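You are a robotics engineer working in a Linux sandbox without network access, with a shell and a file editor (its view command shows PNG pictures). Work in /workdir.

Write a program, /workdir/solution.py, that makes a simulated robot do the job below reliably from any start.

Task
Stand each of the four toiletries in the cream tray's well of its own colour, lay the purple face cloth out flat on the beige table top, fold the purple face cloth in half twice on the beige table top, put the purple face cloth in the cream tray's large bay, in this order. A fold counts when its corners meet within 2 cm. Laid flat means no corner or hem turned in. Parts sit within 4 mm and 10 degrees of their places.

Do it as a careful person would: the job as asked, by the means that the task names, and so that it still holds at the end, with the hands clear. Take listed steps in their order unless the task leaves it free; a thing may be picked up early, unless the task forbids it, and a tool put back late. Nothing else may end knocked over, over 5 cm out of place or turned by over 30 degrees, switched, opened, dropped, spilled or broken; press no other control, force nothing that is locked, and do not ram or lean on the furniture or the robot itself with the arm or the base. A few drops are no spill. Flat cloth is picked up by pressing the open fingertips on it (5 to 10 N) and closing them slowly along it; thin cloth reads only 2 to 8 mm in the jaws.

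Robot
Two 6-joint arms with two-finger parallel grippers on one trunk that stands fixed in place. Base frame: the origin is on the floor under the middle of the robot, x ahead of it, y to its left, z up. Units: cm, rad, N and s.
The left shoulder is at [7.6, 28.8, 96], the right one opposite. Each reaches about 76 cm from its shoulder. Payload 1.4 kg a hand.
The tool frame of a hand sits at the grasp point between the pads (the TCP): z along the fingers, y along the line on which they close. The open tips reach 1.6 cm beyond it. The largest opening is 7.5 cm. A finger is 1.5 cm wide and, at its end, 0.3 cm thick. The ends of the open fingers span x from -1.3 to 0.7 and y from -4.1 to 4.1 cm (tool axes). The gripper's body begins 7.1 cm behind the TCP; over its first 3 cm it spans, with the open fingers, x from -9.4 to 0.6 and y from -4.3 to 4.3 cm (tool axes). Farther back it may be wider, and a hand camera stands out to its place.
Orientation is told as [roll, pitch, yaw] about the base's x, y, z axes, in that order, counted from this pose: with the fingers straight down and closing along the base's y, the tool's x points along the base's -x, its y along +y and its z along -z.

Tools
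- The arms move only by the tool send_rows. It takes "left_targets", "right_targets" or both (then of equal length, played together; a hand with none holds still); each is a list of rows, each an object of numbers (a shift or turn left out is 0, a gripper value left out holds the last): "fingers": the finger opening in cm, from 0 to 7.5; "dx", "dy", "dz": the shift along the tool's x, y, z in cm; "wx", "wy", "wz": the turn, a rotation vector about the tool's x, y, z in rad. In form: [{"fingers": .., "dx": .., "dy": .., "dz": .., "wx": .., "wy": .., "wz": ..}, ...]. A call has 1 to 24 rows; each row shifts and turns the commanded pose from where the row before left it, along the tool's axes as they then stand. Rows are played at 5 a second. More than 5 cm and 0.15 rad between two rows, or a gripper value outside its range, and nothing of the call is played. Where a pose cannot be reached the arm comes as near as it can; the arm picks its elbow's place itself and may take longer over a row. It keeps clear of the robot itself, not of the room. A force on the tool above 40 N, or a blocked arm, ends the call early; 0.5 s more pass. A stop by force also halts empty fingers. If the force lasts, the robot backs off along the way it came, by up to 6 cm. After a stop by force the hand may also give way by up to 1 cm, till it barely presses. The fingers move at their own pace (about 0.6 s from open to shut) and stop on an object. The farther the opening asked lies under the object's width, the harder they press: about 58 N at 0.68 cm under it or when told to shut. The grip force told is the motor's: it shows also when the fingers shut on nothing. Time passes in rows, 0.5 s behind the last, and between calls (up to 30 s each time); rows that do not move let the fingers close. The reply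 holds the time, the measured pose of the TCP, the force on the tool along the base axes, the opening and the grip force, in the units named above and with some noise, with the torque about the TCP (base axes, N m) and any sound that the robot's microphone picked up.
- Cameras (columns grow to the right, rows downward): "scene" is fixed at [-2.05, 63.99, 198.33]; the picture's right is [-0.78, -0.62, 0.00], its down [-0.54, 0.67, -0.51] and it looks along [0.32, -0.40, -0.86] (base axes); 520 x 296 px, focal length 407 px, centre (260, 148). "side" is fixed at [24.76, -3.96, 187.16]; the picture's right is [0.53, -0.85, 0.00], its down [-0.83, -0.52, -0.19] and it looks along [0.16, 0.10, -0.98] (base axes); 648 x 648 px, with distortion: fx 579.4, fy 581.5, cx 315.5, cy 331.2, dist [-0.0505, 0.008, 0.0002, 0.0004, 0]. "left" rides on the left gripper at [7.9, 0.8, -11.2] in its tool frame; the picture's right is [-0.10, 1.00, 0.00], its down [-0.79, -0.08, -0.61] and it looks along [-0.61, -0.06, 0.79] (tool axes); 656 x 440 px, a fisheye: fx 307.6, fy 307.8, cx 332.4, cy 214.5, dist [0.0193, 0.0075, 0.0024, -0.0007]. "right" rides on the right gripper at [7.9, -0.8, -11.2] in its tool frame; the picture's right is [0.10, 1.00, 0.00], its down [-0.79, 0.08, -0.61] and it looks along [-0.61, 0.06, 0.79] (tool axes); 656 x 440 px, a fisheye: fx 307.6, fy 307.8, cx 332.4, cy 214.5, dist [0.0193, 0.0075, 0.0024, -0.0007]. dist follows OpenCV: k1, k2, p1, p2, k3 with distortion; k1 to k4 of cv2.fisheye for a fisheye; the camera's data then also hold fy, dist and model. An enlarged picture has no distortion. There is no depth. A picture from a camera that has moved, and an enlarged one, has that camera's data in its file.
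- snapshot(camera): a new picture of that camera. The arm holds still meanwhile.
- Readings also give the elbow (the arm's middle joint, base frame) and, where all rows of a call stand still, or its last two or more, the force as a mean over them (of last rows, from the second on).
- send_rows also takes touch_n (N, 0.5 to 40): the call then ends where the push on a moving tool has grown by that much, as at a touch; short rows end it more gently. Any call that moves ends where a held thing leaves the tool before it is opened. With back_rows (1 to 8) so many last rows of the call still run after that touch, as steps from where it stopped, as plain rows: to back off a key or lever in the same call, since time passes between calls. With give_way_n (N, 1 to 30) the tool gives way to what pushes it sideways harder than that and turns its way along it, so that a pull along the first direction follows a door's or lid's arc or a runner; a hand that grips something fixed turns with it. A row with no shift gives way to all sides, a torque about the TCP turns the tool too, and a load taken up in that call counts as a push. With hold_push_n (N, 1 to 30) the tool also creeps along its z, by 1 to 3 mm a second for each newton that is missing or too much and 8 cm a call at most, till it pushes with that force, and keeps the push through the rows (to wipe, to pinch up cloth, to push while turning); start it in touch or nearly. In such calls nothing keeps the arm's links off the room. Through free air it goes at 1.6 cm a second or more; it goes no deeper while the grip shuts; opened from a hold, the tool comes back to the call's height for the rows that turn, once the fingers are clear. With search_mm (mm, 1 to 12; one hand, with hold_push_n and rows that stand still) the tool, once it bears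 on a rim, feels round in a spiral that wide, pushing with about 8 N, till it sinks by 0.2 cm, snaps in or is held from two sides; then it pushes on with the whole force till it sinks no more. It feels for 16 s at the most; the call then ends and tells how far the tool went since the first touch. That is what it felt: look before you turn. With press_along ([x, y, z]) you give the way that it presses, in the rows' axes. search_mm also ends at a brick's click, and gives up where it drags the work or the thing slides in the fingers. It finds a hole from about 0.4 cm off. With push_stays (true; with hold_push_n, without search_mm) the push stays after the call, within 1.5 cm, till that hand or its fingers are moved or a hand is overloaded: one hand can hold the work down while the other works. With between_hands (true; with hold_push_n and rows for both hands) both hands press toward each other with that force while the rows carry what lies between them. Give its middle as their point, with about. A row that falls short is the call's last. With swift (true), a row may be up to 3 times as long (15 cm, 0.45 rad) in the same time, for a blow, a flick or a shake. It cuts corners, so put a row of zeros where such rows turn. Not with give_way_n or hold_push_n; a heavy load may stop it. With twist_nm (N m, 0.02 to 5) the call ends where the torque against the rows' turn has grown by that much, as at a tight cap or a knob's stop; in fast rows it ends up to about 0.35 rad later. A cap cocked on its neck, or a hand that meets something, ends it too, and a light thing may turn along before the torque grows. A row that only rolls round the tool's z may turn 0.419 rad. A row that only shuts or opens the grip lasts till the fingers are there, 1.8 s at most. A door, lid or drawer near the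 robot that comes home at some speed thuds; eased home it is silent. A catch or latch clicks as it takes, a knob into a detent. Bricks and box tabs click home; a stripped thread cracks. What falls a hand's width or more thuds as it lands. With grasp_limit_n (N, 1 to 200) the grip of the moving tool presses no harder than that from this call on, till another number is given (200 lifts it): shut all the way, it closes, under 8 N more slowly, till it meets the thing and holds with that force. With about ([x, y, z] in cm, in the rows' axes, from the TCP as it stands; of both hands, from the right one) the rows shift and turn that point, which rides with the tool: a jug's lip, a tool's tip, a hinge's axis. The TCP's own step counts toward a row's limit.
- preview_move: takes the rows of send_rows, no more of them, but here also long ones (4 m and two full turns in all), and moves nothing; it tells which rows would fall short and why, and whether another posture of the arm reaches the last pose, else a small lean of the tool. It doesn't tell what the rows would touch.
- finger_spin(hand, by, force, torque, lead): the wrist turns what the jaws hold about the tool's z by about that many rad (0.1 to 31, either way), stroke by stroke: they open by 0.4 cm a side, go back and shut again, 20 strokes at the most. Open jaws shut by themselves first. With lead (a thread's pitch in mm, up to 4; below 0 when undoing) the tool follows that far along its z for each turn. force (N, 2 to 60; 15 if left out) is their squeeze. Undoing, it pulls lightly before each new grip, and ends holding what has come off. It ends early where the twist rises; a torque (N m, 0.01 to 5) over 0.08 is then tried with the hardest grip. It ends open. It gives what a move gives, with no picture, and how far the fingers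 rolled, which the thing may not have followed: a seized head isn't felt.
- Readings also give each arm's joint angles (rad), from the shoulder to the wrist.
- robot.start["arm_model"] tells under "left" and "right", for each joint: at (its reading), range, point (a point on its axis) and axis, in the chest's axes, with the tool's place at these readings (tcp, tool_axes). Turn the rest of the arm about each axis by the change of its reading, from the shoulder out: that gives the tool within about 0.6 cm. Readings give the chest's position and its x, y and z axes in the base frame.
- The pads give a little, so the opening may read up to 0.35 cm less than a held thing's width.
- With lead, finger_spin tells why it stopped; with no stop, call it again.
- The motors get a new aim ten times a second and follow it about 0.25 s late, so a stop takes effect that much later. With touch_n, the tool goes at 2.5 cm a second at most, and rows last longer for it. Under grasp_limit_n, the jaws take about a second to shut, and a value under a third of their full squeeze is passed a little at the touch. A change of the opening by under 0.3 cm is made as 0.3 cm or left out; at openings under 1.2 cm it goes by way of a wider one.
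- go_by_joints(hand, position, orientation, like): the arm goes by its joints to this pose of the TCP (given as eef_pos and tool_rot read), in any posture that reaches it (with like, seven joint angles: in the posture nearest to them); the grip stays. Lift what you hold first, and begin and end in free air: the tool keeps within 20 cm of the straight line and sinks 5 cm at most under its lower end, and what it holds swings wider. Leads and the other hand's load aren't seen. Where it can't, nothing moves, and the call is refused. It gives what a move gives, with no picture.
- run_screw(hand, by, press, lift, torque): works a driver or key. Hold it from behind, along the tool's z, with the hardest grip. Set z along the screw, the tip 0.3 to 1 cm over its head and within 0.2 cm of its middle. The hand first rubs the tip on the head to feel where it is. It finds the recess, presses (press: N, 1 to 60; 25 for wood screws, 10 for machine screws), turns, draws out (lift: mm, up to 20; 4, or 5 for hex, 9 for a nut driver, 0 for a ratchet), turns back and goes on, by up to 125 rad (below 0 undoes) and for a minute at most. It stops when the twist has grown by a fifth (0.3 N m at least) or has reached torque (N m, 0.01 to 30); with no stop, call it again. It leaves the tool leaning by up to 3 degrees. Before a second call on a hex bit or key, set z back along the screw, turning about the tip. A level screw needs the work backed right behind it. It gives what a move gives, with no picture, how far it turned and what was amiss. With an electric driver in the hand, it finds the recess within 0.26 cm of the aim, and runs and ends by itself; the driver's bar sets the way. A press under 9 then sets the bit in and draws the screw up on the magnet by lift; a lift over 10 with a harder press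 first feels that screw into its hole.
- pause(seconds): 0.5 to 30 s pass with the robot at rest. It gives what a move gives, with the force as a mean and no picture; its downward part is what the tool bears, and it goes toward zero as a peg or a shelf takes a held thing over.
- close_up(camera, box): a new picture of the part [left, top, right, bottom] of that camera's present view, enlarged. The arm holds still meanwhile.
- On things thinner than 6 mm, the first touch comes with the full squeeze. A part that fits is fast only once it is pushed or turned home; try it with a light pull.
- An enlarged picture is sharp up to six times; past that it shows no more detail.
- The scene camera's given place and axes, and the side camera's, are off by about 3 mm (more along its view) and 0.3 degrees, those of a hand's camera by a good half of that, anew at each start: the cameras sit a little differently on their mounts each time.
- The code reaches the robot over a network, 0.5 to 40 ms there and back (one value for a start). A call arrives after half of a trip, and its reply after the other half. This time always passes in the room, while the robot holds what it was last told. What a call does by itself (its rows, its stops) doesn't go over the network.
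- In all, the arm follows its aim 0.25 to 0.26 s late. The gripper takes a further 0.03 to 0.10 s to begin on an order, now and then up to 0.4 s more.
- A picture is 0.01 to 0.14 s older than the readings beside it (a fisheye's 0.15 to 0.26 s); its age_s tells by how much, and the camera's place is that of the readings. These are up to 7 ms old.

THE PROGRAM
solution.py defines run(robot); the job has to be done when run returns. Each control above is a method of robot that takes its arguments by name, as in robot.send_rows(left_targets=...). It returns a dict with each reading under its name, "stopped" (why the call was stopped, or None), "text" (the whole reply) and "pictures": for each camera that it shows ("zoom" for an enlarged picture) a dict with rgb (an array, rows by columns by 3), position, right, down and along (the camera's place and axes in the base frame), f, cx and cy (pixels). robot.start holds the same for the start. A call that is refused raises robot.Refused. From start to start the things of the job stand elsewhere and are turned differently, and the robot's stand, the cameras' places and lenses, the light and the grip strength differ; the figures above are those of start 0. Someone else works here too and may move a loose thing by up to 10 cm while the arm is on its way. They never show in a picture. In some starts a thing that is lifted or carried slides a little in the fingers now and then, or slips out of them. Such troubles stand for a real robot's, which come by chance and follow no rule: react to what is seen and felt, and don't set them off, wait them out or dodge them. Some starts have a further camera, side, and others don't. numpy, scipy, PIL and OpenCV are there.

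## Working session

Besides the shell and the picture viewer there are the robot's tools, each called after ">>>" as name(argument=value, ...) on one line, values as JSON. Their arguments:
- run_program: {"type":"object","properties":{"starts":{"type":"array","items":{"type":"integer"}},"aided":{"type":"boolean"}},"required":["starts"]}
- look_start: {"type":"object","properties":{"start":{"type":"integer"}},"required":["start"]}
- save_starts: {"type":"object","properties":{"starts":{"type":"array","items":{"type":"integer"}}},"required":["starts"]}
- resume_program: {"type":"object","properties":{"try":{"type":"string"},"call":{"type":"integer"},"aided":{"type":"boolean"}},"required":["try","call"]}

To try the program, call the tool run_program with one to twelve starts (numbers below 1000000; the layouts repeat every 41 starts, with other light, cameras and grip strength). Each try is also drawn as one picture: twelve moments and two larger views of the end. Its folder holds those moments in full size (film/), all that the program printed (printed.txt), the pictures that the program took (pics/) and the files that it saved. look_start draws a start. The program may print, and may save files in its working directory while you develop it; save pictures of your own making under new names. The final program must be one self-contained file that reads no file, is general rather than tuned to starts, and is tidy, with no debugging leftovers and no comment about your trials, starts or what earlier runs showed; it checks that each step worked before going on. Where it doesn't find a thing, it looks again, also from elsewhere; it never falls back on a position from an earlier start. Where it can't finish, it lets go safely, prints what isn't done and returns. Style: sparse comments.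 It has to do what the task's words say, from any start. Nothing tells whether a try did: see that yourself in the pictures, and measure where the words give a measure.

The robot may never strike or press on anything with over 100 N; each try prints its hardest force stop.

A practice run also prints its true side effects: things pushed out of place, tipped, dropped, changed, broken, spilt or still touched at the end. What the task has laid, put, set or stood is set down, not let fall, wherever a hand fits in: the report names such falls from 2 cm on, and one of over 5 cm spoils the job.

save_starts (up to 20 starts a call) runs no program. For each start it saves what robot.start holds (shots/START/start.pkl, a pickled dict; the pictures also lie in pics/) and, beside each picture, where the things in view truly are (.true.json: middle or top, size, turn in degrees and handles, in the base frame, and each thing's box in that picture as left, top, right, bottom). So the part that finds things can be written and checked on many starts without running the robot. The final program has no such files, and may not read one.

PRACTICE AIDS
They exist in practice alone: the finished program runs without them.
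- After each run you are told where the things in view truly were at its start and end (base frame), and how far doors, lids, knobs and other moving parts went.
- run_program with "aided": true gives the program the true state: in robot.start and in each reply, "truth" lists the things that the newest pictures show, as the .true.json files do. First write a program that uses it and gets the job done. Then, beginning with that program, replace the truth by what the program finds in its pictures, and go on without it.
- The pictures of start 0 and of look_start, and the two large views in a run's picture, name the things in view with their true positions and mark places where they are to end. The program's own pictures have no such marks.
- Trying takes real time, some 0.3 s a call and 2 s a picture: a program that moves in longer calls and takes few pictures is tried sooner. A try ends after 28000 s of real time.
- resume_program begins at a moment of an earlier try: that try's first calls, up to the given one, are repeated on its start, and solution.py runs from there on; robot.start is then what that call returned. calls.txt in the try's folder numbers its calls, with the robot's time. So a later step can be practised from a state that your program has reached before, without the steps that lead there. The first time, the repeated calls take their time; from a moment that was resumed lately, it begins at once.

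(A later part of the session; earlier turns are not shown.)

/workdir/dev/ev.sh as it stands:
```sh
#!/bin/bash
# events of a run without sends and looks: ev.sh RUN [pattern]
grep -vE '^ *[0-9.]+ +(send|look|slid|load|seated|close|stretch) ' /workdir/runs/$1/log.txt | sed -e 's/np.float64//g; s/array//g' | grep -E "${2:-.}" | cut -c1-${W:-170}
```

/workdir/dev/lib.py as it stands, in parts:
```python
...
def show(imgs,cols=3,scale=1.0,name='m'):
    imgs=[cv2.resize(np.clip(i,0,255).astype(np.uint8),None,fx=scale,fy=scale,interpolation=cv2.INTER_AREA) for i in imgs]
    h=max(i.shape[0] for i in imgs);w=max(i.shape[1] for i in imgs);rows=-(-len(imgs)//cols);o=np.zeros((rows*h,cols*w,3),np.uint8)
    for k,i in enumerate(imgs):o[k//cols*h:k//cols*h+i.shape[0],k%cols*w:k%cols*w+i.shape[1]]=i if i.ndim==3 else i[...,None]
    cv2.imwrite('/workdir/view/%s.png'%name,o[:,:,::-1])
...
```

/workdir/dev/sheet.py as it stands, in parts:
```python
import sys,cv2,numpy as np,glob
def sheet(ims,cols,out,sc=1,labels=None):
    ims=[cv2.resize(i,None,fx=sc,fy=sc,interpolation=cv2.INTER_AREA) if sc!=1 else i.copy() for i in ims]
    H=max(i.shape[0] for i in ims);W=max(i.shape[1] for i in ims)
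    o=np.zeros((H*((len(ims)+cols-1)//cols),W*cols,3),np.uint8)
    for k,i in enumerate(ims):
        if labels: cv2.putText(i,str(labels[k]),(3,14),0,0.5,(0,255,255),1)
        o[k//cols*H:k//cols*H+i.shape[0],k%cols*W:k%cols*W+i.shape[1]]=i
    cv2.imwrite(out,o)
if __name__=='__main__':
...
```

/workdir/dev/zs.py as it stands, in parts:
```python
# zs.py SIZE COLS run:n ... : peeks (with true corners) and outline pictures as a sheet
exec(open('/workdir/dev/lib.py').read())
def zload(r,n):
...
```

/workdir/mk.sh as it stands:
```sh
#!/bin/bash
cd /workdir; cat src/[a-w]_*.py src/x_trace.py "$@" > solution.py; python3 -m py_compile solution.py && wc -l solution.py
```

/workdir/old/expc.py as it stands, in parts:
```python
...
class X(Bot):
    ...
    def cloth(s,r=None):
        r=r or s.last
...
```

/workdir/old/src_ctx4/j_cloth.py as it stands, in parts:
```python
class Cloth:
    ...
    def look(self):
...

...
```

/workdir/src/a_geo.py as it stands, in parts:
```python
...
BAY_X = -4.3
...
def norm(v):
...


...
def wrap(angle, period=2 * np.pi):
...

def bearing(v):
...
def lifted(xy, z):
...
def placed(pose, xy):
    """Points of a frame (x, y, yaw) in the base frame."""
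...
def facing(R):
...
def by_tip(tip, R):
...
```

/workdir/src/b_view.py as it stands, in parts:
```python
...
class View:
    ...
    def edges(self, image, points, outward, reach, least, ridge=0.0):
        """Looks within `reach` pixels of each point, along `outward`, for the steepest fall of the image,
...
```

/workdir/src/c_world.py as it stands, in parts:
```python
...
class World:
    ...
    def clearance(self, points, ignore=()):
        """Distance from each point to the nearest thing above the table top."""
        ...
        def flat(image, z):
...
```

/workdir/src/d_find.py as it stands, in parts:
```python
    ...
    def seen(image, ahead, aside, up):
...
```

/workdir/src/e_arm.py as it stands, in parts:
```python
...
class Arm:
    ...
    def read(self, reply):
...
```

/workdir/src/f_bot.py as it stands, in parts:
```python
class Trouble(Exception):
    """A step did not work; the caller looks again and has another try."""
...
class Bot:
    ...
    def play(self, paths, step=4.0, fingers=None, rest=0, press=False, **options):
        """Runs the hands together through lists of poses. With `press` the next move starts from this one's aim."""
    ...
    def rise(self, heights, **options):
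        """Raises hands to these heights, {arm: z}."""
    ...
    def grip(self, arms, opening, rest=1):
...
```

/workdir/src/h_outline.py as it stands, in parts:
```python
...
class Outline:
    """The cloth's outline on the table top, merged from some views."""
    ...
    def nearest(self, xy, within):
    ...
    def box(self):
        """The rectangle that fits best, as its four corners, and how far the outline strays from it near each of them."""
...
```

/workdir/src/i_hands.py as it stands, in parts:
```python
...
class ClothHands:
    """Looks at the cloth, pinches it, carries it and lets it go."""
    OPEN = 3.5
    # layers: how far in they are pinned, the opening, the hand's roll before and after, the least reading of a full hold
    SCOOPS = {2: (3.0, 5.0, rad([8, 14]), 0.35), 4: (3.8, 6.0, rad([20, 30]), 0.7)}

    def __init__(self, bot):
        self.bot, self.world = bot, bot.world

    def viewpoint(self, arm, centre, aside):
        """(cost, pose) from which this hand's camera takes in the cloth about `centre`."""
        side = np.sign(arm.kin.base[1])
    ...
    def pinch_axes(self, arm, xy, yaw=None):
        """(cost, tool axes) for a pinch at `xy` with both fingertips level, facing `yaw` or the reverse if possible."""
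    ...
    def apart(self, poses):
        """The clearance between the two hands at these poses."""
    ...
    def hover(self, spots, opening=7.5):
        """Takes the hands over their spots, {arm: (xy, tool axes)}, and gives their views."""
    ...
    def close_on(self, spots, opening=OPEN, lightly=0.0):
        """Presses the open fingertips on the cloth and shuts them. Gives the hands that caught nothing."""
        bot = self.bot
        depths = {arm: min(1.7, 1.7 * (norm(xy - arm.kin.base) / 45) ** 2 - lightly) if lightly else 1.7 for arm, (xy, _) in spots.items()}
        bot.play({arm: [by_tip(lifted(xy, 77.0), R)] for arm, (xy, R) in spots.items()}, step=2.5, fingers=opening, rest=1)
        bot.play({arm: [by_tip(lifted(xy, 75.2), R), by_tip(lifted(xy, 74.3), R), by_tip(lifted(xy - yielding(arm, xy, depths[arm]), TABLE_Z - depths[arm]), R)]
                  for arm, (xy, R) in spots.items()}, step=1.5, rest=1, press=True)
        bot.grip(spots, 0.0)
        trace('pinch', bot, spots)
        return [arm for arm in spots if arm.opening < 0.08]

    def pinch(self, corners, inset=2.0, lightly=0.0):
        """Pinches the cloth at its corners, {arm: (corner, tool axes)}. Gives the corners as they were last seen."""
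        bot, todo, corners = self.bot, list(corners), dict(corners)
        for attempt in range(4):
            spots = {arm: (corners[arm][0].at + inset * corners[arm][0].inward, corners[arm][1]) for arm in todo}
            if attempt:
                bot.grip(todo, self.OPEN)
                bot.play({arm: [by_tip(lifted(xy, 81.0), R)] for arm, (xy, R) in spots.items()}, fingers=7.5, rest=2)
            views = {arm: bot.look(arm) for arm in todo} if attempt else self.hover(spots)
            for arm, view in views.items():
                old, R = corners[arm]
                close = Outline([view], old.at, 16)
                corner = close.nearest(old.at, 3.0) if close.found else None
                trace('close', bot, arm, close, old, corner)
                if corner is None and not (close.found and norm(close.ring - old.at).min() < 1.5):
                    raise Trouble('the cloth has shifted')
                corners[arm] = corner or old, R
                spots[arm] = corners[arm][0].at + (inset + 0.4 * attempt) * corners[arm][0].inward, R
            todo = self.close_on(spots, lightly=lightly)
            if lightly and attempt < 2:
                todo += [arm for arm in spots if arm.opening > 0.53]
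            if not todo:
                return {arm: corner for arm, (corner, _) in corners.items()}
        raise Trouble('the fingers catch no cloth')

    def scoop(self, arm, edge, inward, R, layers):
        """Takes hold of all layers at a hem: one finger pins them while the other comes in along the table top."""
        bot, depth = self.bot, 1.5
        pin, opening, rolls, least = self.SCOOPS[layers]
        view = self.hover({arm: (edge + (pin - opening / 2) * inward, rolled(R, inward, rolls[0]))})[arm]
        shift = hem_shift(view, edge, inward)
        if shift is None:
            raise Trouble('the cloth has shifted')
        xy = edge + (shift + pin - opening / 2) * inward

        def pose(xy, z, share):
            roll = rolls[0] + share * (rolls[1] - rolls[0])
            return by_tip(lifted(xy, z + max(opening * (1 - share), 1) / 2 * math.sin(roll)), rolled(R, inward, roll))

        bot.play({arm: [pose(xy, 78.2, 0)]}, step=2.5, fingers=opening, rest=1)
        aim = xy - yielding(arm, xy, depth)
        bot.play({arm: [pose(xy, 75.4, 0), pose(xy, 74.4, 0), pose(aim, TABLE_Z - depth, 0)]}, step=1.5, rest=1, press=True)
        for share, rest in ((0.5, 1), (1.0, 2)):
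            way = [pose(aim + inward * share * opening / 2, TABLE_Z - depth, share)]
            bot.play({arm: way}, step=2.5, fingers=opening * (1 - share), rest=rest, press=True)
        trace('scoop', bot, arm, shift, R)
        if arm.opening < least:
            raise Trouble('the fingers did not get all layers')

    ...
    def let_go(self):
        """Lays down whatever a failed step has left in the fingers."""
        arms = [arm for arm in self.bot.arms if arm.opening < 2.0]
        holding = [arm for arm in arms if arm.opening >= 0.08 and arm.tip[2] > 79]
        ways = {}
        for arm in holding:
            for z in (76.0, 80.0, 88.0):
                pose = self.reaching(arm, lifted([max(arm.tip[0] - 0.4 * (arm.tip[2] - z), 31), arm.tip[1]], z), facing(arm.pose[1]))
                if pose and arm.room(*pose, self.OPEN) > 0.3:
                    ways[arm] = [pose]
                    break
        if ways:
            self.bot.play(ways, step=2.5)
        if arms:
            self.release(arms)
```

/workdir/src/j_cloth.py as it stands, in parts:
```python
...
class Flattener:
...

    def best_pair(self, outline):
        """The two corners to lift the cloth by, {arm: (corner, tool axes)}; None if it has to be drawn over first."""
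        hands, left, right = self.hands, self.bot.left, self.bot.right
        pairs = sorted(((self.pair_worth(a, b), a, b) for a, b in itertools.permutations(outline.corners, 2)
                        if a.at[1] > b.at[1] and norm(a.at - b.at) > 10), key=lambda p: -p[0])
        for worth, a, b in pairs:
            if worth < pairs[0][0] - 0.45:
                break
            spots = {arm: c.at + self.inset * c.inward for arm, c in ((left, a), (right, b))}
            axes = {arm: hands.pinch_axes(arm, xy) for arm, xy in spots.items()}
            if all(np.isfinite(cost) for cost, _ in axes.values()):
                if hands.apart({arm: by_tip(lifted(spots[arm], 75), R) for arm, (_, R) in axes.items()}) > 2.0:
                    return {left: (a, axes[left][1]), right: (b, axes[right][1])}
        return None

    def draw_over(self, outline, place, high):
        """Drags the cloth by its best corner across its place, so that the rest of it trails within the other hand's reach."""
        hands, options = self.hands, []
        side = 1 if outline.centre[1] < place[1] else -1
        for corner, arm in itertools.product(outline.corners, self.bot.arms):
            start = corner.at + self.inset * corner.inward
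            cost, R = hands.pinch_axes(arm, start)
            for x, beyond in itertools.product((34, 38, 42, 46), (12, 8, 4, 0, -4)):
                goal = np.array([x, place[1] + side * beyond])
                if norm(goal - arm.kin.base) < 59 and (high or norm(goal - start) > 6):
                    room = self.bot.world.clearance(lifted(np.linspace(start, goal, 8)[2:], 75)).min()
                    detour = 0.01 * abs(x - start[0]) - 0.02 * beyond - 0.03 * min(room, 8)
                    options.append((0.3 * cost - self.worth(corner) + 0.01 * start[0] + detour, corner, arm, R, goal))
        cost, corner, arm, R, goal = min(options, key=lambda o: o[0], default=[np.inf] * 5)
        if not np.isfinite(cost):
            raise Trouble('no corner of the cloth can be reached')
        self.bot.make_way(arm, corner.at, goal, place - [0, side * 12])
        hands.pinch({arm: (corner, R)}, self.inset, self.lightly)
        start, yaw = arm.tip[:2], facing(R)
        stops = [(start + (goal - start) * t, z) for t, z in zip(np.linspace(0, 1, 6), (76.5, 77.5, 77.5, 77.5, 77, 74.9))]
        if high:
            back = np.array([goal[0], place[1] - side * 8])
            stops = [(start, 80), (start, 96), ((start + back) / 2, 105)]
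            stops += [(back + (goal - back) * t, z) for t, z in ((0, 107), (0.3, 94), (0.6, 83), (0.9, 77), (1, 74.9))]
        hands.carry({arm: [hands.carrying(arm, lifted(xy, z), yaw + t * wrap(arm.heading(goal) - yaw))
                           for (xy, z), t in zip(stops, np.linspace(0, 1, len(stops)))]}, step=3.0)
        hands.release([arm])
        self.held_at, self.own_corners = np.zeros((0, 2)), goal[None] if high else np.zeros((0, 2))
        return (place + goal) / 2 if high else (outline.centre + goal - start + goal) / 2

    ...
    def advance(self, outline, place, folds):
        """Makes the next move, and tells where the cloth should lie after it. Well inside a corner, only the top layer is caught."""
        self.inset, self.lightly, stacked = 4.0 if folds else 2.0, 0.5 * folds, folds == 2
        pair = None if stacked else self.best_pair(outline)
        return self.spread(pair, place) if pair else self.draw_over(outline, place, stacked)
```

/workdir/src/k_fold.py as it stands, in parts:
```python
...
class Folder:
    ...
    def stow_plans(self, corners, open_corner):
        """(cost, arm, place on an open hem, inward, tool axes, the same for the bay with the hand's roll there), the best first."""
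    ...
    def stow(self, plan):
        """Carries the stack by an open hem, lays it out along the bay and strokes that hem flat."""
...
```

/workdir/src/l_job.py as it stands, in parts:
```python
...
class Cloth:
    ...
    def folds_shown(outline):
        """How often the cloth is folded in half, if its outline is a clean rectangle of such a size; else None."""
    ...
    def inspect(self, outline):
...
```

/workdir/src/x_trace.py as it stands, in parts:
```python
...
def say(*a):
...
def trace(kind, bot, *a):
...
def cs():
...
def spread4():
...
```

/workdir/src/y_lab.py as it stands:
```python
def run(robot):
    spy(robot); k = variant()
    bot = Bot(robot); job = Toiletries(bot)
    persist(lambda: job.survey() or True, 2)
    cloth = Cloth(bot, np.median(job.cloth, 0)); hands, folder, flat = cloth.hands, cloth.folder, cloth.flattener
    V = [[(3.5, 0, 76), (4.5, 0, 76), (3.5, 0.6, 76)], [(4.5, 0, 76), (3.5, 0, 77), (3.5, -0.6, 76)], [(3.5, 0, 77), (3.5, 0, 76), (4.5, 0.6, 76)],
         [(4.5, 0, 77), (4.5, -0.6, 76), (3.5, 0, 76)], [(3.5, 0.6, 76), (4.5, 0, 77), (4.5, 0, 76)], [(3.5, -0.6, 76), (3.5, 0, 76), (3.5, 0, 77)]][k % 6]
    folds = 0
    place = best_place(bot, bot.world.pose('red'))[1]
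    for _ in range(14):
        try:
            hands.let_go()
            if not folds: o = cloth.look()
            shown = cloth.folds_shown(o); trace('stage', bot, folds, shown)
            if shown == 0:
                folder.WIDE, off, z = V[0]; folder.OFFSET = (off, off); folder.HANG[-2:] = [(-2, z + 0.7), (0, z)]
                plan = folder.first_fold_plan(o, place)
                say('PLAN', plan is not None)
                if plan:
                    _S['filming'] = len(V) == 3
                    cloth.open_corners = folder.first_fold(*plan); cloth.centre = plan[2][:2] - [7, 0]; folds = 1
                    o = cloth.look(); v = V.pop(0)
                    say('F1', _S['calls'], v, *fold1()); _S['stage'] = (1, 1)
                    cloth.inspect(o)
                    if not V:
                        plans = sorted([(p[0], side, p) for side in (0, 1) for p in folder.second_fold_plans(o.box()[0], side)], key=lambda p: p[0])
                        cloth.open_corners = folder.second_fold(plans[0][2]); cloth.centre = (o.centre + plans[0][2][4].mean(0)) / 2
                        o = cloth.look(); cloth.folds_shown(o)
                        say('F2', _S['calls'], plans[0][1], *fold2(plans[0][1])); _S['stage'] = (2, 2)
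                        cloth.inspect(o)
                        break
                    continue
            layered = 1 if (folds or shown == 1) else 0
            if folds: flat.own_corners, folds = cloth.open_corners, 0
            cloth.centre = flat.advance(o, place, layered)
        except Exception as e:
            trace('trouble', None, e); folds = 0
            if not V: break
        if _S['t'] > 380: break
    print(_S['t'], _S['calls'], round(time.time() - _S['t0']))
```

```bash
cd /workdir; for s in 47 10 11 13 35 36; do echo "== $s"; W=200 dev/ev.sh 043_start$s 'MID|F1|F2|TROUBLE|PLAN F' | awk '/MID/{n++; if(n%2==1)next}1'; done
```

```text
== 47
 40.4 TROUBLE 23 the cloth has left the fingers 
117.0  MID [('l', 'aim', 0.06, 'tip', -0.2, -1.9, 0.59), ('r', 'aim', 0.55, 'tip', 0.44, 2.1, 0.59)] sides [25.71 26.8 ] z [75.3 74.5 74.6 74.4] view 22
130.5 F1 71 (3.5, 0, 76) [[-2.3, -0.9, 75.2, 74.4], [-0.9, -0.5, 75.1, 74.3]] hems 29.5 29.8 idx [3 2 0 1]
182.4 TROUBLE 102 the fingers catch no cloth 
280.5 TROUBLE 160 the fingers catch no cloth 
== 10
 90.8  MID [('l', 'aim', 0.13, 'tip', 0.17, -1.9, 0.35), ('r', 'aim', 0.09, 'tip', 0.16, 2.1, 0.35)] sides [26.1  26.01] z [74.5 74.3 75.  74.3] view 20
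104.2 F1 67 (4.5, 0, 77) [[-1.2, 0.4, 74.7, 74.3], [-0.9, 0.1, 75.0, 74.5]] hems 29.7 29.4 idx [3 2 0 1]
153.5 TROUBLE 98 the fingers catch no cloth 
179.2 TROUBLE 116 the cloth has left the fingers 
390.7  MID [('l', 'aim', -0.37, 'tip', -0.28, -1.9, 0.67), ('r', 'aim', -0.31, 'tip', -0.09, 1.9, 0.38)] sides [26.11 26.13] z [75.2 74.6 74.3 74.3] view 68
403.7 F1 241 (4.5, -0.6, 76) [[-2.0, 0.4, 75.0, 74.5], [-2.1, 0.7, 74.9, 74.3]] hems 29.5 29.8 idx [3 2 0 1]
== 11
 93.7  MID [('l', 'aim', -0.03, 'tip', -0.29, -1.9, 0.37), ('r', 'aim', -0.44, 'tip', -0.33, 1.9, 0.47)] sides [26.35 25.94] z [74.3 74.3 74.4 74.9] view 19
107.6 F1 59 (3.5, -0.6, 76) [[-1.6, -0.2, 74.3, 74.5], [-1.2, 0.1, 74.3, 74.3]] hems 29.4 29.7 idx [2 1 3 0]
155.7 TROUBLE 90 the fingers catch no cloth 
254.3 TROUBLE 152 the cloth has shifted 
346.6 TROUBLE 206 the fingers catch no cloth 
== 13
111.9  MID [('l', 'aim', 0.39, 'tip', 0.41, -2.2, 0.57), ('r', 'aim', 0.15, 'tip', 0.14, 2.0, 0.36)] sides [26.2  26.33] z [74.4 74.3 75.4 74.3] view 23
126.1 F1 74 (3.5, 0, 77) [[-1.5, 0.3, 74.8, 74.3], [-1.4, -0.0, 74.6, 74.6]] hems 29.9 29.6 idx [3 2 0 1]
168.2 TROUBLE 104 the fingers catch no cloth 
196.8 TROUBLE 122 the cloth has left the fingers 
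293.8  MID [('l', 'aim', 0.26, 'tip', 0.26, -2.0, 0.34), ('r', 'aim', 0.42, 'tip', 0.45, 2.0, 0.57)] sides [26.62 26.21] z [74.8 74.8 74.7 74.3] view 52
307.7 F1 184 (3.5, 0, 76) [[-1.0, 0.2, 75.5, 74.4], [-1.4, 0.6, 75.4, 74.3]] hems 29.1 29.4 idx [0 3 1 2]
344.1 TROUBLE 213 the fingers catch no cloth 
== 35
 96.7  MID [('l', 'aim', 1.11, 'tip', 1.36, -2.1, 0.44), ('r', 'aim', 1.31, 'tip', 1.32, 2.1, 0.44)] sides [26.21 26.3 ] z [75.1 74.6 74.9 74.3] view 19
110.7 F1 59 (3.5, 0.6, 76) [[-3.8, -0.4, 74.6, 74.3], [-3.7, -0.4, 74.3, 74.3]] hems 29.6 29.6 idx [3 2 0 1]
159.1 TROUBLE 92 the fingers catch no cloth 
203.0 TROUBLE 122 the fingers catch no cloth 
249.9  MID [('l', 'aim', 0.75, 'tip', 0.8, -2.2, 0.44), ('r', 'aim', 0.52, 'tip', 0.25, 1.7, 0.64)] sides [25.2 26.1] z [74.5 74.9 74.7 74.7] view 46
263.8 F1 155 (4.5, 0, 77) [[-1.6, -0.1, 75.0, 74.3], [-1.3, -0.0, 74.7, 74.3]] hems 29.7 29.8 idx [3 2 0 1]
383.2  MID [('l', 'aim', -0.05, 'tip', 0.04, -1.9, 0.35), ('r', 'aim', 0.16, 'tip', 0.04, 1.9, 0.57)] sides [26.03 25.91] z [74.3 74.3 74.4 74.4] view 65
397.1 F1 225 (4.5, 0, 76) [[-2.1, 0.5, 74.4, 74.3], [-1.9, 0.0, 74.6, 74.5]] hems 29.8 29.3 idx [3 2 0 1]
428.6 F2 246 0 L1 [34.3, -9.0, 74.3] L2..4 [[-1.9, 0.0, 74.3], [-2.2, 1.0, 75.6], [0.0, -1.5, 77.4]] spread 3.3
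== 36
 92.1  MID [('l', 'aim', 0.59, 'tip', 1.03, -2.2, 0.36), ('r', 'aim', 0.27, 'tip', 0.51, 1.7, 0.83)] sides [26.32 25.9 ] z [74.3 74.3 74.5 74.9] view 19
106.6 F1 59 (4.5, 0, 76) [[-5.1, -1.5, 74.3, 74.3], [-1.7, -1.2, 74.3, 74.3]] hems 29.7 29.8 idx [2 1 3 0]
296.3  MID [('l', 'aim', 0.21, 'tip', 0.24, -1.9, 0.5), ('r', 'aim', 0.21, 'tip', 0.15, 2.0, 0.57)] sides [26.21 26.2 ] z [74.3 74.3 74.3 74.3] view 47
311.7 F1 170 (3.5, 0, 77) [[-1.2, 0.1, 74.8, 74.3], [-0.7, 0.1, 75.0, 74.5]] hems 29.5 29.5 idx [1 0 2 3]
362.8 TROUBLE 201 the fingers catch no cloth 
406.1 TROUBLE 230 the fingers catch no cloth 
```

```bash
cd /workdir && for s in 10 11 13; do echo "== $s"; W=150 dev/ev.sh 043_start$s 'PINCH|STAGE|F1|TROUBLE' | sed -e 's/\[\[.*//' | awk '/F1/{f=1}f' | head -32; done
```

```text
== 10
104.2 F1 67 (4.5, 0, 77) 
107.7 STAGE 72 1 1 [0.9, 1.3, 29.3, 29.4, 29.7, 29.8] 
119.1  PINCH [('l', 0.0, [0.0, -0.1, 74.4], [-1.0, 0.0, 7.0], -31, 0), ('r', 0.58, [-0.0, 0.3, 74.6], [-0.0, 0.0, 7.0], 31, 0)]
130.9  PINCH [('l', 0.0, [0.1, -0.1, 74.4], [-0.0, 0.0, 6.0], -31, 0), ('r', 0.56, [0.3, 0.3, 74.6], [-0.0, 0.0, 6.0], 31, 0)]
142.4  PINCH [('l', 0.0, [0.2, -0.1, 74.4], [-1.0, 0.0, 6.0], -31, 0), ('r', 0.54, [-0.1, -0.0, 74.6], [-1.0, -1.0, 7.0], 31, 0)]
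153.5  PINCH [('l', 0.0, [0.3, -0.2, 74.5], [-1.0, 1.0, 6.0], -31, 0)]
153.5 TROUBLE 98 the fingers catch no cloth 
158.3 STAGE 103 0 1 [0.6, 1.1, 28.0, 28.0, 28.2, 28.2] 
170.2  PINCH [('l', 0.22, [0.1, 0.0, 74.5], [0.0, -1.0, 7.0], -34, 0), ('r', 0.62, [-0.0, 0.1, 74.6], [1.0, 0.0, 7.0], 31, 0)]
177.7  PINCH [('r', 0.35, [0.1, 0.2, 74.6], [2.0, 1.0, 6.0], 31, 0)]
179.2 TROUBLE 116 the cloth has left the fingers 
185.2 STAGE 122 0 None [4.6, 5.8, 21.6, 24.3, 26.7, 29.0] 
197.8  PINCH [('l', 0.38, [-0.3, -0.5, 73.9], [0.0, -1.0, 12.0], -34, 0), ('r', 0.45, [-0.3, 0.9, 74.4], [-0.0, 1.0, 15.0], 29, 0)]
214.0 STAGE 137 0 None [4.5, 5.5, 19.7, 23.7, 24.2, 28.1] 
222.6  PINCH [('l', 0.38, [-0.2, -0.5, 74.2], [2.0, -2.0, 11.0], -27, 0), ('r', 0.43, [-0.3, 0.7, 74.4], [0.0, 1.0, 12.0], 27, 0)]
238.8 STAGE 152 0 None [1.9, 5.2, 27.5, 29.4, 29.4, 31.3] 
247.7  PINCH [('l', 0.48, [-0.5, -0.8, 74.3], [1.0, -2.0, 10.0], -24, 0), ('r', 0.38, [-0.3, 0.6, 74.1], [1.0, 1.0, 8.0], 24, 0)]
263.6 STAGE 167 0 None [2.2, 10.9, 18.3, 19.1, 27.9, 28.2] 
271.9  PINCH [('l', 0.38, [-0.3, -0.4, 74.2], [2.0, -1.0, 11.0], -26, 0), ('r', 0.59, [-0.1, 0.5, 74.5], [2.0, 1.0, 9.0], 28, 0)]
289.6 STAGE 183 0 None [1.6, 5.4, 28.6, 29.2, 29.3, 30.2] 
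302.1  PINCH [('l', 0.8, [-0.3, -0.7, 74.0], [1.0, -2.0, 8.0], -24, 0), ('r', 0.38, [-0.2, 0.7, 74.1], [1.0, 1.0, 9.0], 23, 0)]
318.1 STAGE 198 0 None [3.6, 9.9, 18.4, 20.7, 26.9, 28.6] 
326.3  PINCH [('l', 0.35, [-0.1, -0.3, 74.2], [-0.0, -0.0, 10.0], -25, 0), ('r', 0.45, [-0.2, 0.8, 74.5], [-0.0, 1.0, 10.0], 26, 0)]
347.4 STAGE 213 0 None [4.7, 6.3, 28.9, 29.1, 29.4, 30.2] 
360.7  PINCH [('l', 0.5, [-0.2, -0.5, 74.1], [1.0, -1.0, 10.0], -24, 0), ('r', 0.38, [-0.3, 0.8, 74.2], [-1.0, 1.0, 9.0], 24, 0)]
376.7 STAGE 228 0 0 [27.8, 28.9, 29.0, 29.7, 39.9, 41.7] 
390.7  PINCH [('l', 0.67, [0.1, 0.1, 74.0], [-1.0, 0.0, 9.0], -91, 0), ('r', 0.38, [0.2, -0.1, 74.1], [-1.0, 0.0, 10.0], 89, 0)]
403.7 F1 241 (4.5, -0.6, 76) 
407.2 STAGE 246 1 1 [2.0, 2.2, 29.2, 29.5, 29.8, 30.3] 
415.2  PINCH [('l', 0.0, [-0.1, -0.1, 74.4], [1.0, -0.0, 7.0], -25, 0), ('r', 0.38, [0.0, 0.2, 74.5], [-0.0, 1.0, 7.0], 24, 0)]
422.9  PINCH [('l', 0.3, [0.0, -0.1, 74.4], [2.0, -1.0, 8.0], -25, 0)]
== 11
107.6 F1 59 (3.5, -0.6, 76) 
118.0 STAGE 66 1 1 [1.2, 1.6, 29.4, 29.5, 29.6, 29.7] 
128.6  PINCH [('l', 0.37, [0.0, -0.4, 74.5], [-0.0, -0.0, 7.0], -28, 0), ('r', 0.0, [0.3, 0.3, 74.6], [1.0, 1.0, 7.0], 35, 0)]
136.3  PINCH [('r', 0.0, [0.2, 0.2, 74.6], [0.0, 0.0, 8.0], 35, 0)]
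148.1  PINCH [('r', 0.03, [-0.0, 0.0, 74.6], [1.0, 1.0, 7.0], 35, 0)]
155.7  PINCH [('r', 0.0, [0.0, 0.4, 74.6], [1.0, 1.0, 7.0], 35, 0)]
155.7 TROUBLE 90 the fingers catch no cloth 
160.8 STAGE 95 0 1 [1.2, 1.8, 28.2, 28.2, 28.5, 28.6] 
172.7  PINCH [('l', 0.65, [0.1, -0.1, 74.5], [-0.0, 0.0, 7.0], -28, 0), ('r', 0.12, [0.1, 0.2, 74.7], [-0.0, -0.0, 7.0], 37, 0)]
180.7  PINCH [('l', 0.37, [0.1, -0.1, 74.6], [-0.0, -1.0, 6.0], -28, 0)]
206.4 STAGE 125 0 None [13.2, 14.1, 14.6, 15.5, 26.9, 28.8] 
219.0  PINCH [('l', 0.0, [1.3, -0.0, 75.4], [-2.0, -0.0, 6.0], 1, 25)]
226.1  PINCH [('l', 0.0, [1.6, -0.1, 75.2], [-1.0, -0.0, 9.0], 1, 25)]
237.7  PINCH [('l', 0.65, [0.3, -0.2, 75.1], [-2.0, 1.0, 5.0], 1, 25)]
247.8 STAGE 149 0 None [11.4, 12.6, 14.7, 15.0, 25.7, 28.6] 
254.3 TROUBLE 152 the cloth has shifted 
260.2 STAGE 155 0 None [11.4, 12.6, 14.7, 15.0, 25.7, 28.6] 
272.8  PINCH [('l', 1.08, [0.5, 0.5, 75.0], [2.0, 3.0, 17.0], -56, 0), ('r', 0.53, [-0.2, -0.1, 74.8], [-2.0, -1.0, 14.0], 21, 0)]
289.1 STAGE 170 0 None [4.0, 10.5, 13.1, 21.4, 23.4, 28.2] 
300.9  PINCH [('r', 1.08, [0.0, 0.4, 74.6], [-1.0, -1.0, 15.0], 33, 0)]
309.8 STAGE 182 0 None [7.8, 9.2, 12.8, 14.1, 23.2, 25.9] 
324.5  PINCH [('l', 0.0, [0.2, -0.0, 74.4], [-1.0, 0.0, 7.0], -41, 5)]
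331.5  PINCH [('l', 0.0, [-0.2, 0.0, 74.4], [-2.0, 1.0, 8.0], -41, 5)]
338.7  PINCH [('l', 0.0, [-0.1, -0.1, 74.4], [2.0, -2.0, 9.0], -41, 5)]
346.6  PINCH [('l', 0.0, [-0.0, 0.0, 74.3], [2.0, -2.0, 8.0], -41, 5)]
346.6 TROUBLE 206 the fingers catch no cloth 
352.8 STAGE 211 0 None [8.1, 8.9, 12.8, 14.4, 23.1, 26.4] 
361.0  PINCH [('l', 0.37, [0.7, 0.4, 74.5], [0.0, 0.0, 18.0], -29, 0), ('r', 0.0, [-0.3, 0.1, 74.2], [2.0, 2.0, 6.0], 40, 0)]
373.3  PINCH [('r', 0.56, [-0.2, 0.1, 74.2], [-2.0, -1.0, 7.0], 40, 0)]
== 13
126.1 F1 74 (3.5, 0, 77) 
129.7 STAGE 79 1 1 [1.4, 1.5, 29.6, 29.6, 29.9, 29.9] 
141.6  PINCH [('l', 0.0, [-0.1, -0.2, 74.6], [-1.0, 1.0, 7.0], -39, 0), ('r', 0.55, [-0.2, 0.3, 74.6], [0.0, 0.0, 6.0], 23, 0)]
149.9  PINCH [('l', 0.0, [-0.0, -0.2, 74.5], [-2.0, 1.0, 8.0], -39, 0), ('r', 0.36, [0.2, 0.2, 74.6], [0.0, 0.0, 7.0], 23, 0)]
161.1  PINCH [('l', 0.0, [0.2, -0.1, 74.6], [-0.0, 0.0, 6.0], -39, 0)]
168.2  PINCH [('l', 0.0, [0.3, -0.4, 74.6], [1.0, -1.0, 6.0], -39, 0)]
168.2 TROUBLE 104 the fingers catch no cloth 
173.2 STAGE 109 0 1 [1.3, 1.4, 28.1, 28.1, 28.1, 28.1] 
185.0  PINCH [('l', 0.08, [0.2, 0.0, 74.7], [-1.0, 0.0, 6.0], -39, 0), ('r', 0.62, [0.1, 0.0, 74.6], [-1.0, -1.0, 7.0], 25, 0)]
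192.5  PINCH [('r', 0.36, [0.3, 0.2, 74.6], [-0.0, 0.0, 7.0], 25, 0)]
196.8 TROUBLE 122 the cloth has left the fingers 
206.0 STAGE 128 0 None [6.4, 8.3, 12.8, 18.1, 21.1, 26.4] 
218.4  PINCH [('r', 0.43, [0.2, 0.2, 74.0], [1.0, 0.0, 1.0], 15, 0)]
227.2 STAGE 140 0 None [7.7, 12.3, 18.7, 21.7, 25.3, 32.8] 
238.3  PINCH [('r', 0.25, [0.0, 0.8, 74.6], [2.0, 1.0, 9.0], 18, 10)]
247.3 STAGE 152 0 None [6.9, 17.1, 18.9, 21.7, 22.9, 23.9] 
260.5  PINCH [('l', 0.2, [0.6, -0.3, 74.8], [-1.0, 0.0, 5.0], -25, 35), ('r', 0.28, [-0.2, 0.3, 74.2], [0.0, 1.0, 7.0], 29, 5)]
280.1 STAGE 171 0 0 [28.3, 29.3, 29.5, 29.9, 41.2, 41.5] 
293.8  PINCH [('l', 0.34, [-0.0, 0.3, 74.1], [-1.0, -1.0, 8.0], -87, 0), ('r', 0.57, [0.0, -0.2, 74.1], [-0.0, 0.0, 10.0], -267, 0)]
307.7 F1 184 (3.5, 0, 76) 
311.2 STAGE 189 1 1 [1.0, 1.5, 28.9, 29.1, 29.4, 29.7] 
318.5  PINCH [('l', 0.35, [0.0, -0.2, 74.5], [2.0, -1.0, 8.0], -41, 0), ('r', 0.0, [0.0, 0.1, 74.5], [2.0, 0.0, 7.0], 22, 0)]
325.8  PINCH [('r', 0.0, [0.0, 0.2, 74.6], [-1.0, -1.0, 7.0], 22, 0)]
332.9  PINCH [('r', 0.0, [0.0, 0.1, 74.6], [-1.0, 0.0, 7.0], 22, 0)]
344.1  PINCH [('r', 0.0, [0.2, 0.2, 74.6], [0.0, -0.0, 6.0], 22, 0)]
344.1 TROUBLE 213 the fingers catch no cloth 
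348.7 STAGE 218 0 1 [0.9, 1.6, 27.5, 28.0, 28.1, 28.6] 
356.9  PINCH [('l', 0.41, [0.2, -0.3, 74.5], [1.0, -1.0, 7.0], -32, 0), ('r', 0.0, [0.2, -0.2, 74.5], [-0.0, 1.0, 7.0], 18, 0)]
368.0  PINCH [('r', 0.43, [-0.2, 0.5, 74.6], [-0.0, 0.0, 7.0], 18, 0)]
```

```bash
cd /workdir && grep -E ' look ' runs/043_start11/log.txt | sed -e 's/red .*//' | awk '{k=$0; sub(/.*kit \[/,"",k); split(k,a," "); if((a[1]-x)^2+(a[2]-y)^2>1){print; x=a[1];y=a[2]}}' | cut -c1-150; grep -E 'send' runs/043_start11/log.txt | awk '$1>183 && $1<215' | cut -c1-190; grep -E "40 N|force" runs/043_start13/log.txt | cut -c1-250 | head
```

```text
  7.5  look 3 left [42, 39, 26] {'kit'} kit [48.02 39.7   0.1 ] 
214.1  look 36 left [] {'kit'} kit [46.93 39.71  0.06] 
247.8  look 39 left [29] {'red', 'kit'} kit [44.15  6.16  5.62] 
289.1  look 47 left [36, 29] {'kit'} kit [51.96 19.92  5.66] 
319.0  look 52 left [44] {'red', 'kit'} kit [52.66 23.15  5.55] 
185.8   send 109 [('l', 17, [60.3, 13.29, 108.24], 0.34, [1.0, -1.0, 0.0]), ('r', 17, [60.44, -8.48, 108.83], 0.09, [2.0, 2.0, 1.0])] 
186.7   send 110 [('l', 2, [60.33, 14.28, 108.54], 0.34, [3.0, -0.0, 1.0]), ('r', 2, [60.58, -9.49, 107.92], 0.09, [4.0, 2.0, 2.0])] 
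187.7   send 111 [('l', 2, [60.47, 15.1, 108.01], 0.34, [4.0, -2.0, 2.0]), ('r', 2, [60.6, -10.47, 108.38], 0.09, [3.0, 1.0, 2.0])] 
188.6   send 112 [('l', 2, [60.27, 16.28, 107.84], 0.34, [3.0, -0.0, 1.0]), ('r', 2, [60.46, -11.54, 108.84], 0.09, [-6.0, -2.0, -3.0])] 
189.6   send 113 [('l', 2, [60.39, 17.19, 107.91], 0.34, [-10.0, 4.0, -7.0]), ('r', 2, [60.62, -12.46, 108.31], 0.09, [-6.0, -3.0, -3.0])] 
190.5   send 114 [('l', 2, [60.45, 18.13, 108.69], 0.34, [1.0, -1.0, -0.0]), ('r', 2, [60.63, -13.48, 108.45], 0.09, [4.0, 2.0, 2.0])] 
191.5   send 115 [('l', 2, [60.48, 18.98, 107.63], 0.34, [4.0, -0.0, 0.0]), ('r', 2, [60.47, -14.57, 108.94], 0.09, [-0.0, -1.0, -0.0])] 
192.4   send 116 [('l', 2, [60.46, 19.96, 107.93], 0.34, [1.0, -1.0, -1.0]), ('r', 2, [60.59, -15.35, 108.38], 0.09, [-6.0, -3.0, -4.0])] 
193.4   send 117 [('l', 2, [60.45, 21.06, 108.02], 0.34, [0.0, -0.0, -1.0]), ('r', 2, [60.69, -16.44, 108.42], 0.09, [1.0, 1.0, 0.0])] 
194.3   send 118 [('l', 2, [60.45, 21.94, 108.32], 0.34, [1.0, 0.0, -0.0]), ('r', 2, [60.69, -17.46, 109.03], 0.09, [-1.0, 0.0, 0.0])] 
195.3   send 119 [('l', 2, [60.44, 23.0, 108.77], 0.34, [4.0, -0.0, 2.0]), ('r', 2, [60.7, -18.43, 108.49], 0.09, [3.0, 1.0, 2.0])] 
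200.3   send 120 [('l', 22, [35.72, 22.8, 79.26], 0.34, [3.0, 1.0, 19.0]), ('r', 22, [30.98, -18.18, 76.83], 0.09, [4.0, 2.0, 3.0])] 
202.4   send 121 [('l', 2, [33.64, 23.17, 76.87], 3.32, [4.0, 1.0, 6.0]), ('r', 2, [30.96, -18.21, 76.88], 3.47, [1.0, 1.0, 0.0])] 
204.3   send 122 [('l', 4, [33.74, 23.34, 83.69], 3.6, [1.0, -0.0, -0.0]), ('r', 4, [30.71, -18.34, 83.85], 3.47, [1.0, -1.0, -1.0])] 
206.4   send 123 [('l', 7, [33.6, 17.22, 100.98], 7.5, [1.0, 1.0, -1.0]), ('r', 7, [33.69, -12.59, 100.99], 7.47, [-0.0, -1.0, -2.0])] 
211.0   send 126 [('r', 12, [15.95, -45.46, 99.04], 7.47, [2.0, -2.0, 2.0])] 
214.1   send 127 [('l', 12, [59.57, 31.06, 82.62], 7.5, [-5.0, -1.0, 0.0])] 
216.3   send 133 [('r', 6, [45.54, -18.93, 75.64], 3.5, [2.0, -0.0, -1.0])] stopped in row 6 (right hand): the force on the tool passed its limit at 40 N (the readings are from after the
```

```bash
cd /workdir && ls runs/043_start11/c*.png | sed 's/.*\///' | tr '\n' ' '; python3 - <<'E'
exec(open('/workdir/dev/lib.py').read())
fs=sorted(glob.glob('/workdir/runs/043_start11/c*_o.png'))[2:14]
ims=[]
for f in fs:
    im=cv2.imread(f)[:,:,::-1].copy();cv2.putText(im,f[-9:-4],(5,16),0,.5,(0,0,0),2);ims.append(im)
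show(ims,6,0.8)
E
```

```text
c01_o.png c02_n.png c03_o.png c04_n.png c05_n.png c06_o.png c07_f.png c08_f.png c09_o.png c12_n.png c13_n.png c14_n.png c15_n.png c16_n.png c17_o.png c18_n.png c19_n.png c20_n.png c21_o.png c22_n.png c23_n.png c24_n.png c25_o.png c26_n.png c27_o.png c28_n.png c29_n.png c30_o.png c31_n.png c32_o.png c33_n.png c34_n.png c35_n.png c36_n.png c37_o.png c38_n.png c39_n.png c40_n.png 
```

View /workdir/view/m.png

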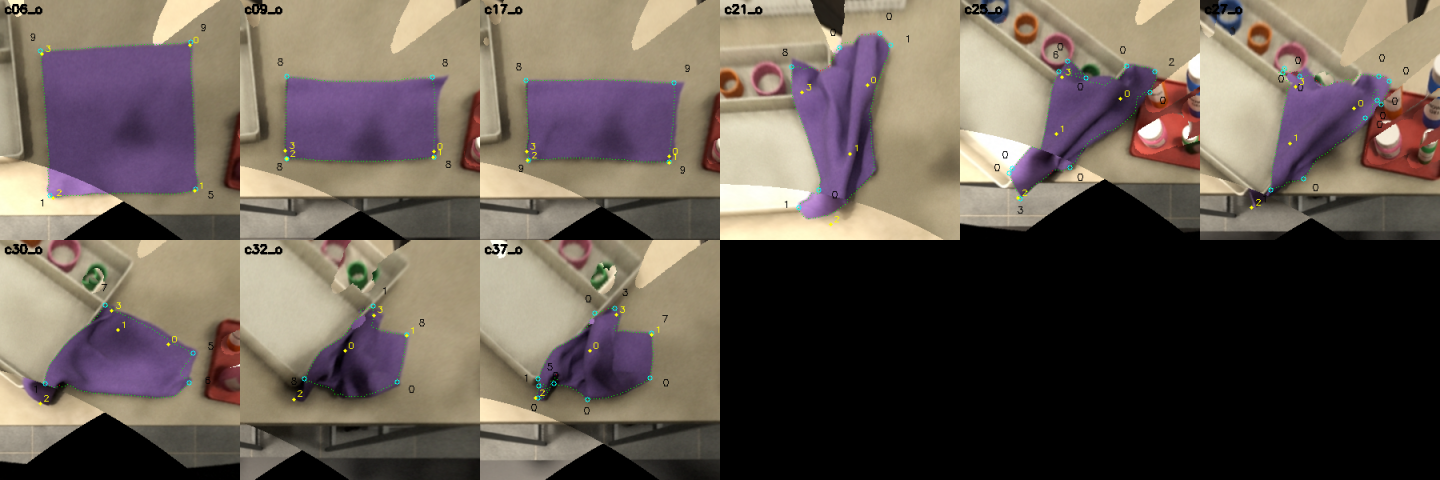

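```bash
cd /workdir && python3 - <<'E'
p='src/i_hands.py';s=open(p).read()
s=s.replace("    OPEN = 3.5\n","    OPEN, EMPTY = 3.5, 0.135\n").replace("opening < 0.08","opening < self.EMPTY").replace("opening >= 0.08","opening >= self.EMPTY")
a=s.index('    def pinch(self');b=s.index('    def scoop')
s=s[:a]+'''    def pinch(self, corners, inset=2.0, lightly=0.0):
        """Pinches the cloth at its corners, {arm: (corner, tool axes)}. Gives the corners as they were last seen."""
        bot, todo, corners = self.bot, list(corners), dict(corners)
        for attempt in range(4):
            spots = {arm: (corners[arm][0].at + inset * corners[arm][0].inward, corners[arm][1]) for arm in todo}
            if attempt:
                bot.grip(todo, self.OPEN)
                bot.rise({arm: arm.pose[0][2] + 6.5 for arm in todo})
                for arm, (xy, R) in spots.items():
                    spots[arm] = xy, self.along_weave(arm, corners[arm][0], xy, R)
                    bot.play({arm: [by_tip(lifted(xy, 81.0), spots[arm][1])]}, fingers=7.5, rest=2)
            views = {arm: bot.look(arm) for arm in todo} if attempt else self.hover(spots)
            for arm, view in views.items():
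                old, R = corners[arm][0], spots[arm][1]
                close = Outline([view], old.at, 16)
                corner = close.nearest(old.at, 3.0) if close.found else None
                trace('close', bot, arm, close, old, corner)
                if corner is None and not (close.found and norm(close.ring - old.at).min() < 1.5):
                    raise Trouble('the cloth has shifted')
                corners[arm] = corner or old, R
                spots[arm] = corners[arm][0].at + (inset + 0.3 * attempt) * corners[arm][0].inward, R
            todo = self.close_on(spots, lightly=lightly * (attempt < 2))
            if not todo:
                return {arm: corner for arm, (corner, _) in corners.items()}
        raise Trouble('the fingers catch no cloth')

    def along_weave(self, arm, corner, xy, R):
        """Other axes than R that close along an edge of the corner, as the cloth pleats best that way; R if there are none."""
        other = self.bot.other(arm)
        for edge in sorted(corner.edges, key=lambda edge: abs(abs(wrap(bearing(edge) - facing(R), np.pi)) - 1.0)):
            cost, axes = self.pinch_axes(arm, xy, bearing(edge))
            if np.isfinite(cost) and self.apart({arm: by_tip(lifted(xy, 76), axes), other: other.pose}) > 3:
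                return axes
        return R

'''+s[b:]
open(p,'w').write(s)
p='src/j_cloth.py';s=open(p).read()
s=s.replace('''    def best_pair(self''','''    def axes(self, arm, corner):
        heading = arm.heading(corner.at)
        yaw = heading + wrap(bearing(corner.edges[0]) - heading, np.pi / 2) if self.lightly else None
        return self.hands.pinch_axes(arm, corner.at + self.inset * corner.inward, yaw)

    def best_pair(self''')
s=s.replace("axes = {arm: hands.pinch_axes(arm, xy) for arm, xy in spots.items()}","axes = {left: self.axes(left, a), right: self.axes(right, b)}")
s=s.replace("cost, R = hands.pinch_axes(arm, start)","cost, R = self.axes(arm, corner)")
s=s.replace("4.0 if folds else 2.0","4.3 if folds else 2.0")
s=s.replace('''        if high:
            back =''','''        if self.bot.world.clearance(lifted(np.linspace(start, goal, 20)[1:], 76)).min() < 4:
            stops = [(start, 84)] + [(xy, 84) for xy, _ in stops[1:]] + stops[-1:]
        if high:
            back =''')
open(p,'w').write(s)
p='src/y_lab.py';s=open(p).read()
a=s.index('    V = [');b=s.index('    folds = 0')
s=s[:a]+'''    V = [[(3.5, (0.2, -1.0), 77), (3.5, (-0.7, 0.2), 78), (3.5, (0.2, -1.0), 77)], [(3.5, (0.2, -1.3), 77), (3.5, (-1.0, -1.0), 77), (3.5, (-1.0, 0.2), 77)],
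         [(3.5, (0.2, 0.2), 78.5), (3.5, (-1.3, 0.2), 77), (3.5, (0.2, -0.8), 78)], [(2.9, (0.2, -0.8), 77), (2.9, (-0.5, -0.5), 77), (2.9, (-1.0, 0.2), 78)],
         [(3.5, (-0.7, -0.7), 77), (3.5, (0.2, 0.2), 80), (3.5, (0.2, -1.2), 77)], [(3.5, (-1.6, 0.2), 77), (4.5, (0.2, -1.0), 77), (3.5, (-0.9, 0.2), 77)]][k % 6]
'''+s[b:]
s=s.replace("folder.OFFSET = (off, off); folder.HANG[-2:] = [(-2, z + 0.7), (0, z)]","folder.OFFSET = off; folder.HANG[-3:] = [(-7, max(79.7, z + 1.5)), (-2, z + 0.5), (0, z)]")
s=s.replace("for side in (0, 1) for p in folder","for side in [int(v[1][1] > v[1][0])] for p in folder").replace("_S['filming'] = len(V) == 3","_S['filming'] = False")
s=s.replace('''                        cloth.inspect(o)
                        break''','''                        cloth.inspect(o)
                        plans = folder.stow_plans(o.box()[0], cloth.open_corners[0]); folder.stow(plans[0])
                        cloth.centre = placed(bot.world.pose('kit'), [BAY_X, 0]); o = cloth.look(); cloth.folds_shown(o)
                        say('STOWED', plans[0][3], spread4(), cs())
                        break''')
s=s.replace("if folds: flat.own_corners, folds = cloth.open_corners, 0\n            cloth.centre = flat.advance(o, place, layered)","if folds: flat.own_corners, folds = cloth.open_corners, 0\n            elif layered and len(flat.held_at): flat.own_corners = flat.held_at\n            cloth.centre = flat.advance(o, place, layered)")
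open(p,'w').write(s)
E
./mk.sh src/y_lab.py; rm -rf view/lock*; cat src/y_lab.py | sed -n 10,50p
```

```text
2572 solution.py
         [(3.5, (-0.7, -0.7), 77), (3.5, (0.2, 0.2), 80), (3.5, (0.2, -1.2), 77)], [(3.5, (-1.6, 0.2), 77), (4.5, (0.2, -1.0), 77), (3.5, (-0.9, 0.2), 77)]][k % 6]
    folds = 0
    place = best_place(bot, bot.world.pose('red'))[1]
    for _ in range(14):
        try:
            hands.let_go()
            if not folds: o = cloth.look()
            shown = cloth.folds_shown(o); trace('stage', bot, folds, shown)
            if shown == 0:
                folder.WIDE, off, z = V[0]; folder.OFFSET = off; folder.HANG[-3:] = [(-7, max(79.7, z + 1.5)), (-2, z + 0.5), (0, z)]
                plan = folder.first_fold_plan(o, place)
                say('PLAN', plan is not None)
                if plan:
                    _S['filming'] = False
                    cloth.open_corners = folder.first_fold(*plan); cloth.centre = plan[2][:2] - [7, 0]; folds = 1
                    o = cloth.look(); v = V.pop(0)
                    say('F1', _S['calls'], v, *fold1()); _S['stage'] = (1, 1)
                    cloth.inspect(o)
                    if not V:
                        plans = sorted([(p[0], side, p) for side in [int(v[1][1] > v[1][0])] for p in folder.second_fold_plans(o.box()[0], side)], key=lambda p: p[0])
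                        cloth.open_corners = folder.second_fold(plans[0][2]); cloth.centre = (o.centre + plans[0][2][4].mean(0)) / 2
                        o = cloth.look(); cloth.folds_shown(o)
                        say('F2', _S['calls'], plans[0][1], *fold2(plans[0][1])); _S['stage'] = (2, 2)
                        cloth.inspect(o)
                        plans = folder.stow_plans(o.box()[0], cloth.open_corners[0]); folder.stow(plans[0])
                        cloth.centre = placed(bot.world.pose('kit'), [BAY_X, 0]); o = cloth.look(); cloth.folds_shown(o)
                        say('STOWED', plans[0][3], spread4(), cs())
                        break
                    continue
            layered = 1 if (folds or shown == 1) else 0
            if folds: flat.own_corners, folds = cloth.open_corners, 0
            elif layered and len(flat.held_at): flat.own_corners = flat.held_at
            cloth.centre = flat.advance(o, place, layered)
        except Exception as e:
            trace('trouble', None, e); folds = 0
            if not V: break
        if _S['t'] > 380: break
    print(_S['t'], _S['calls'], round(time.time() - _S['t0']))
```

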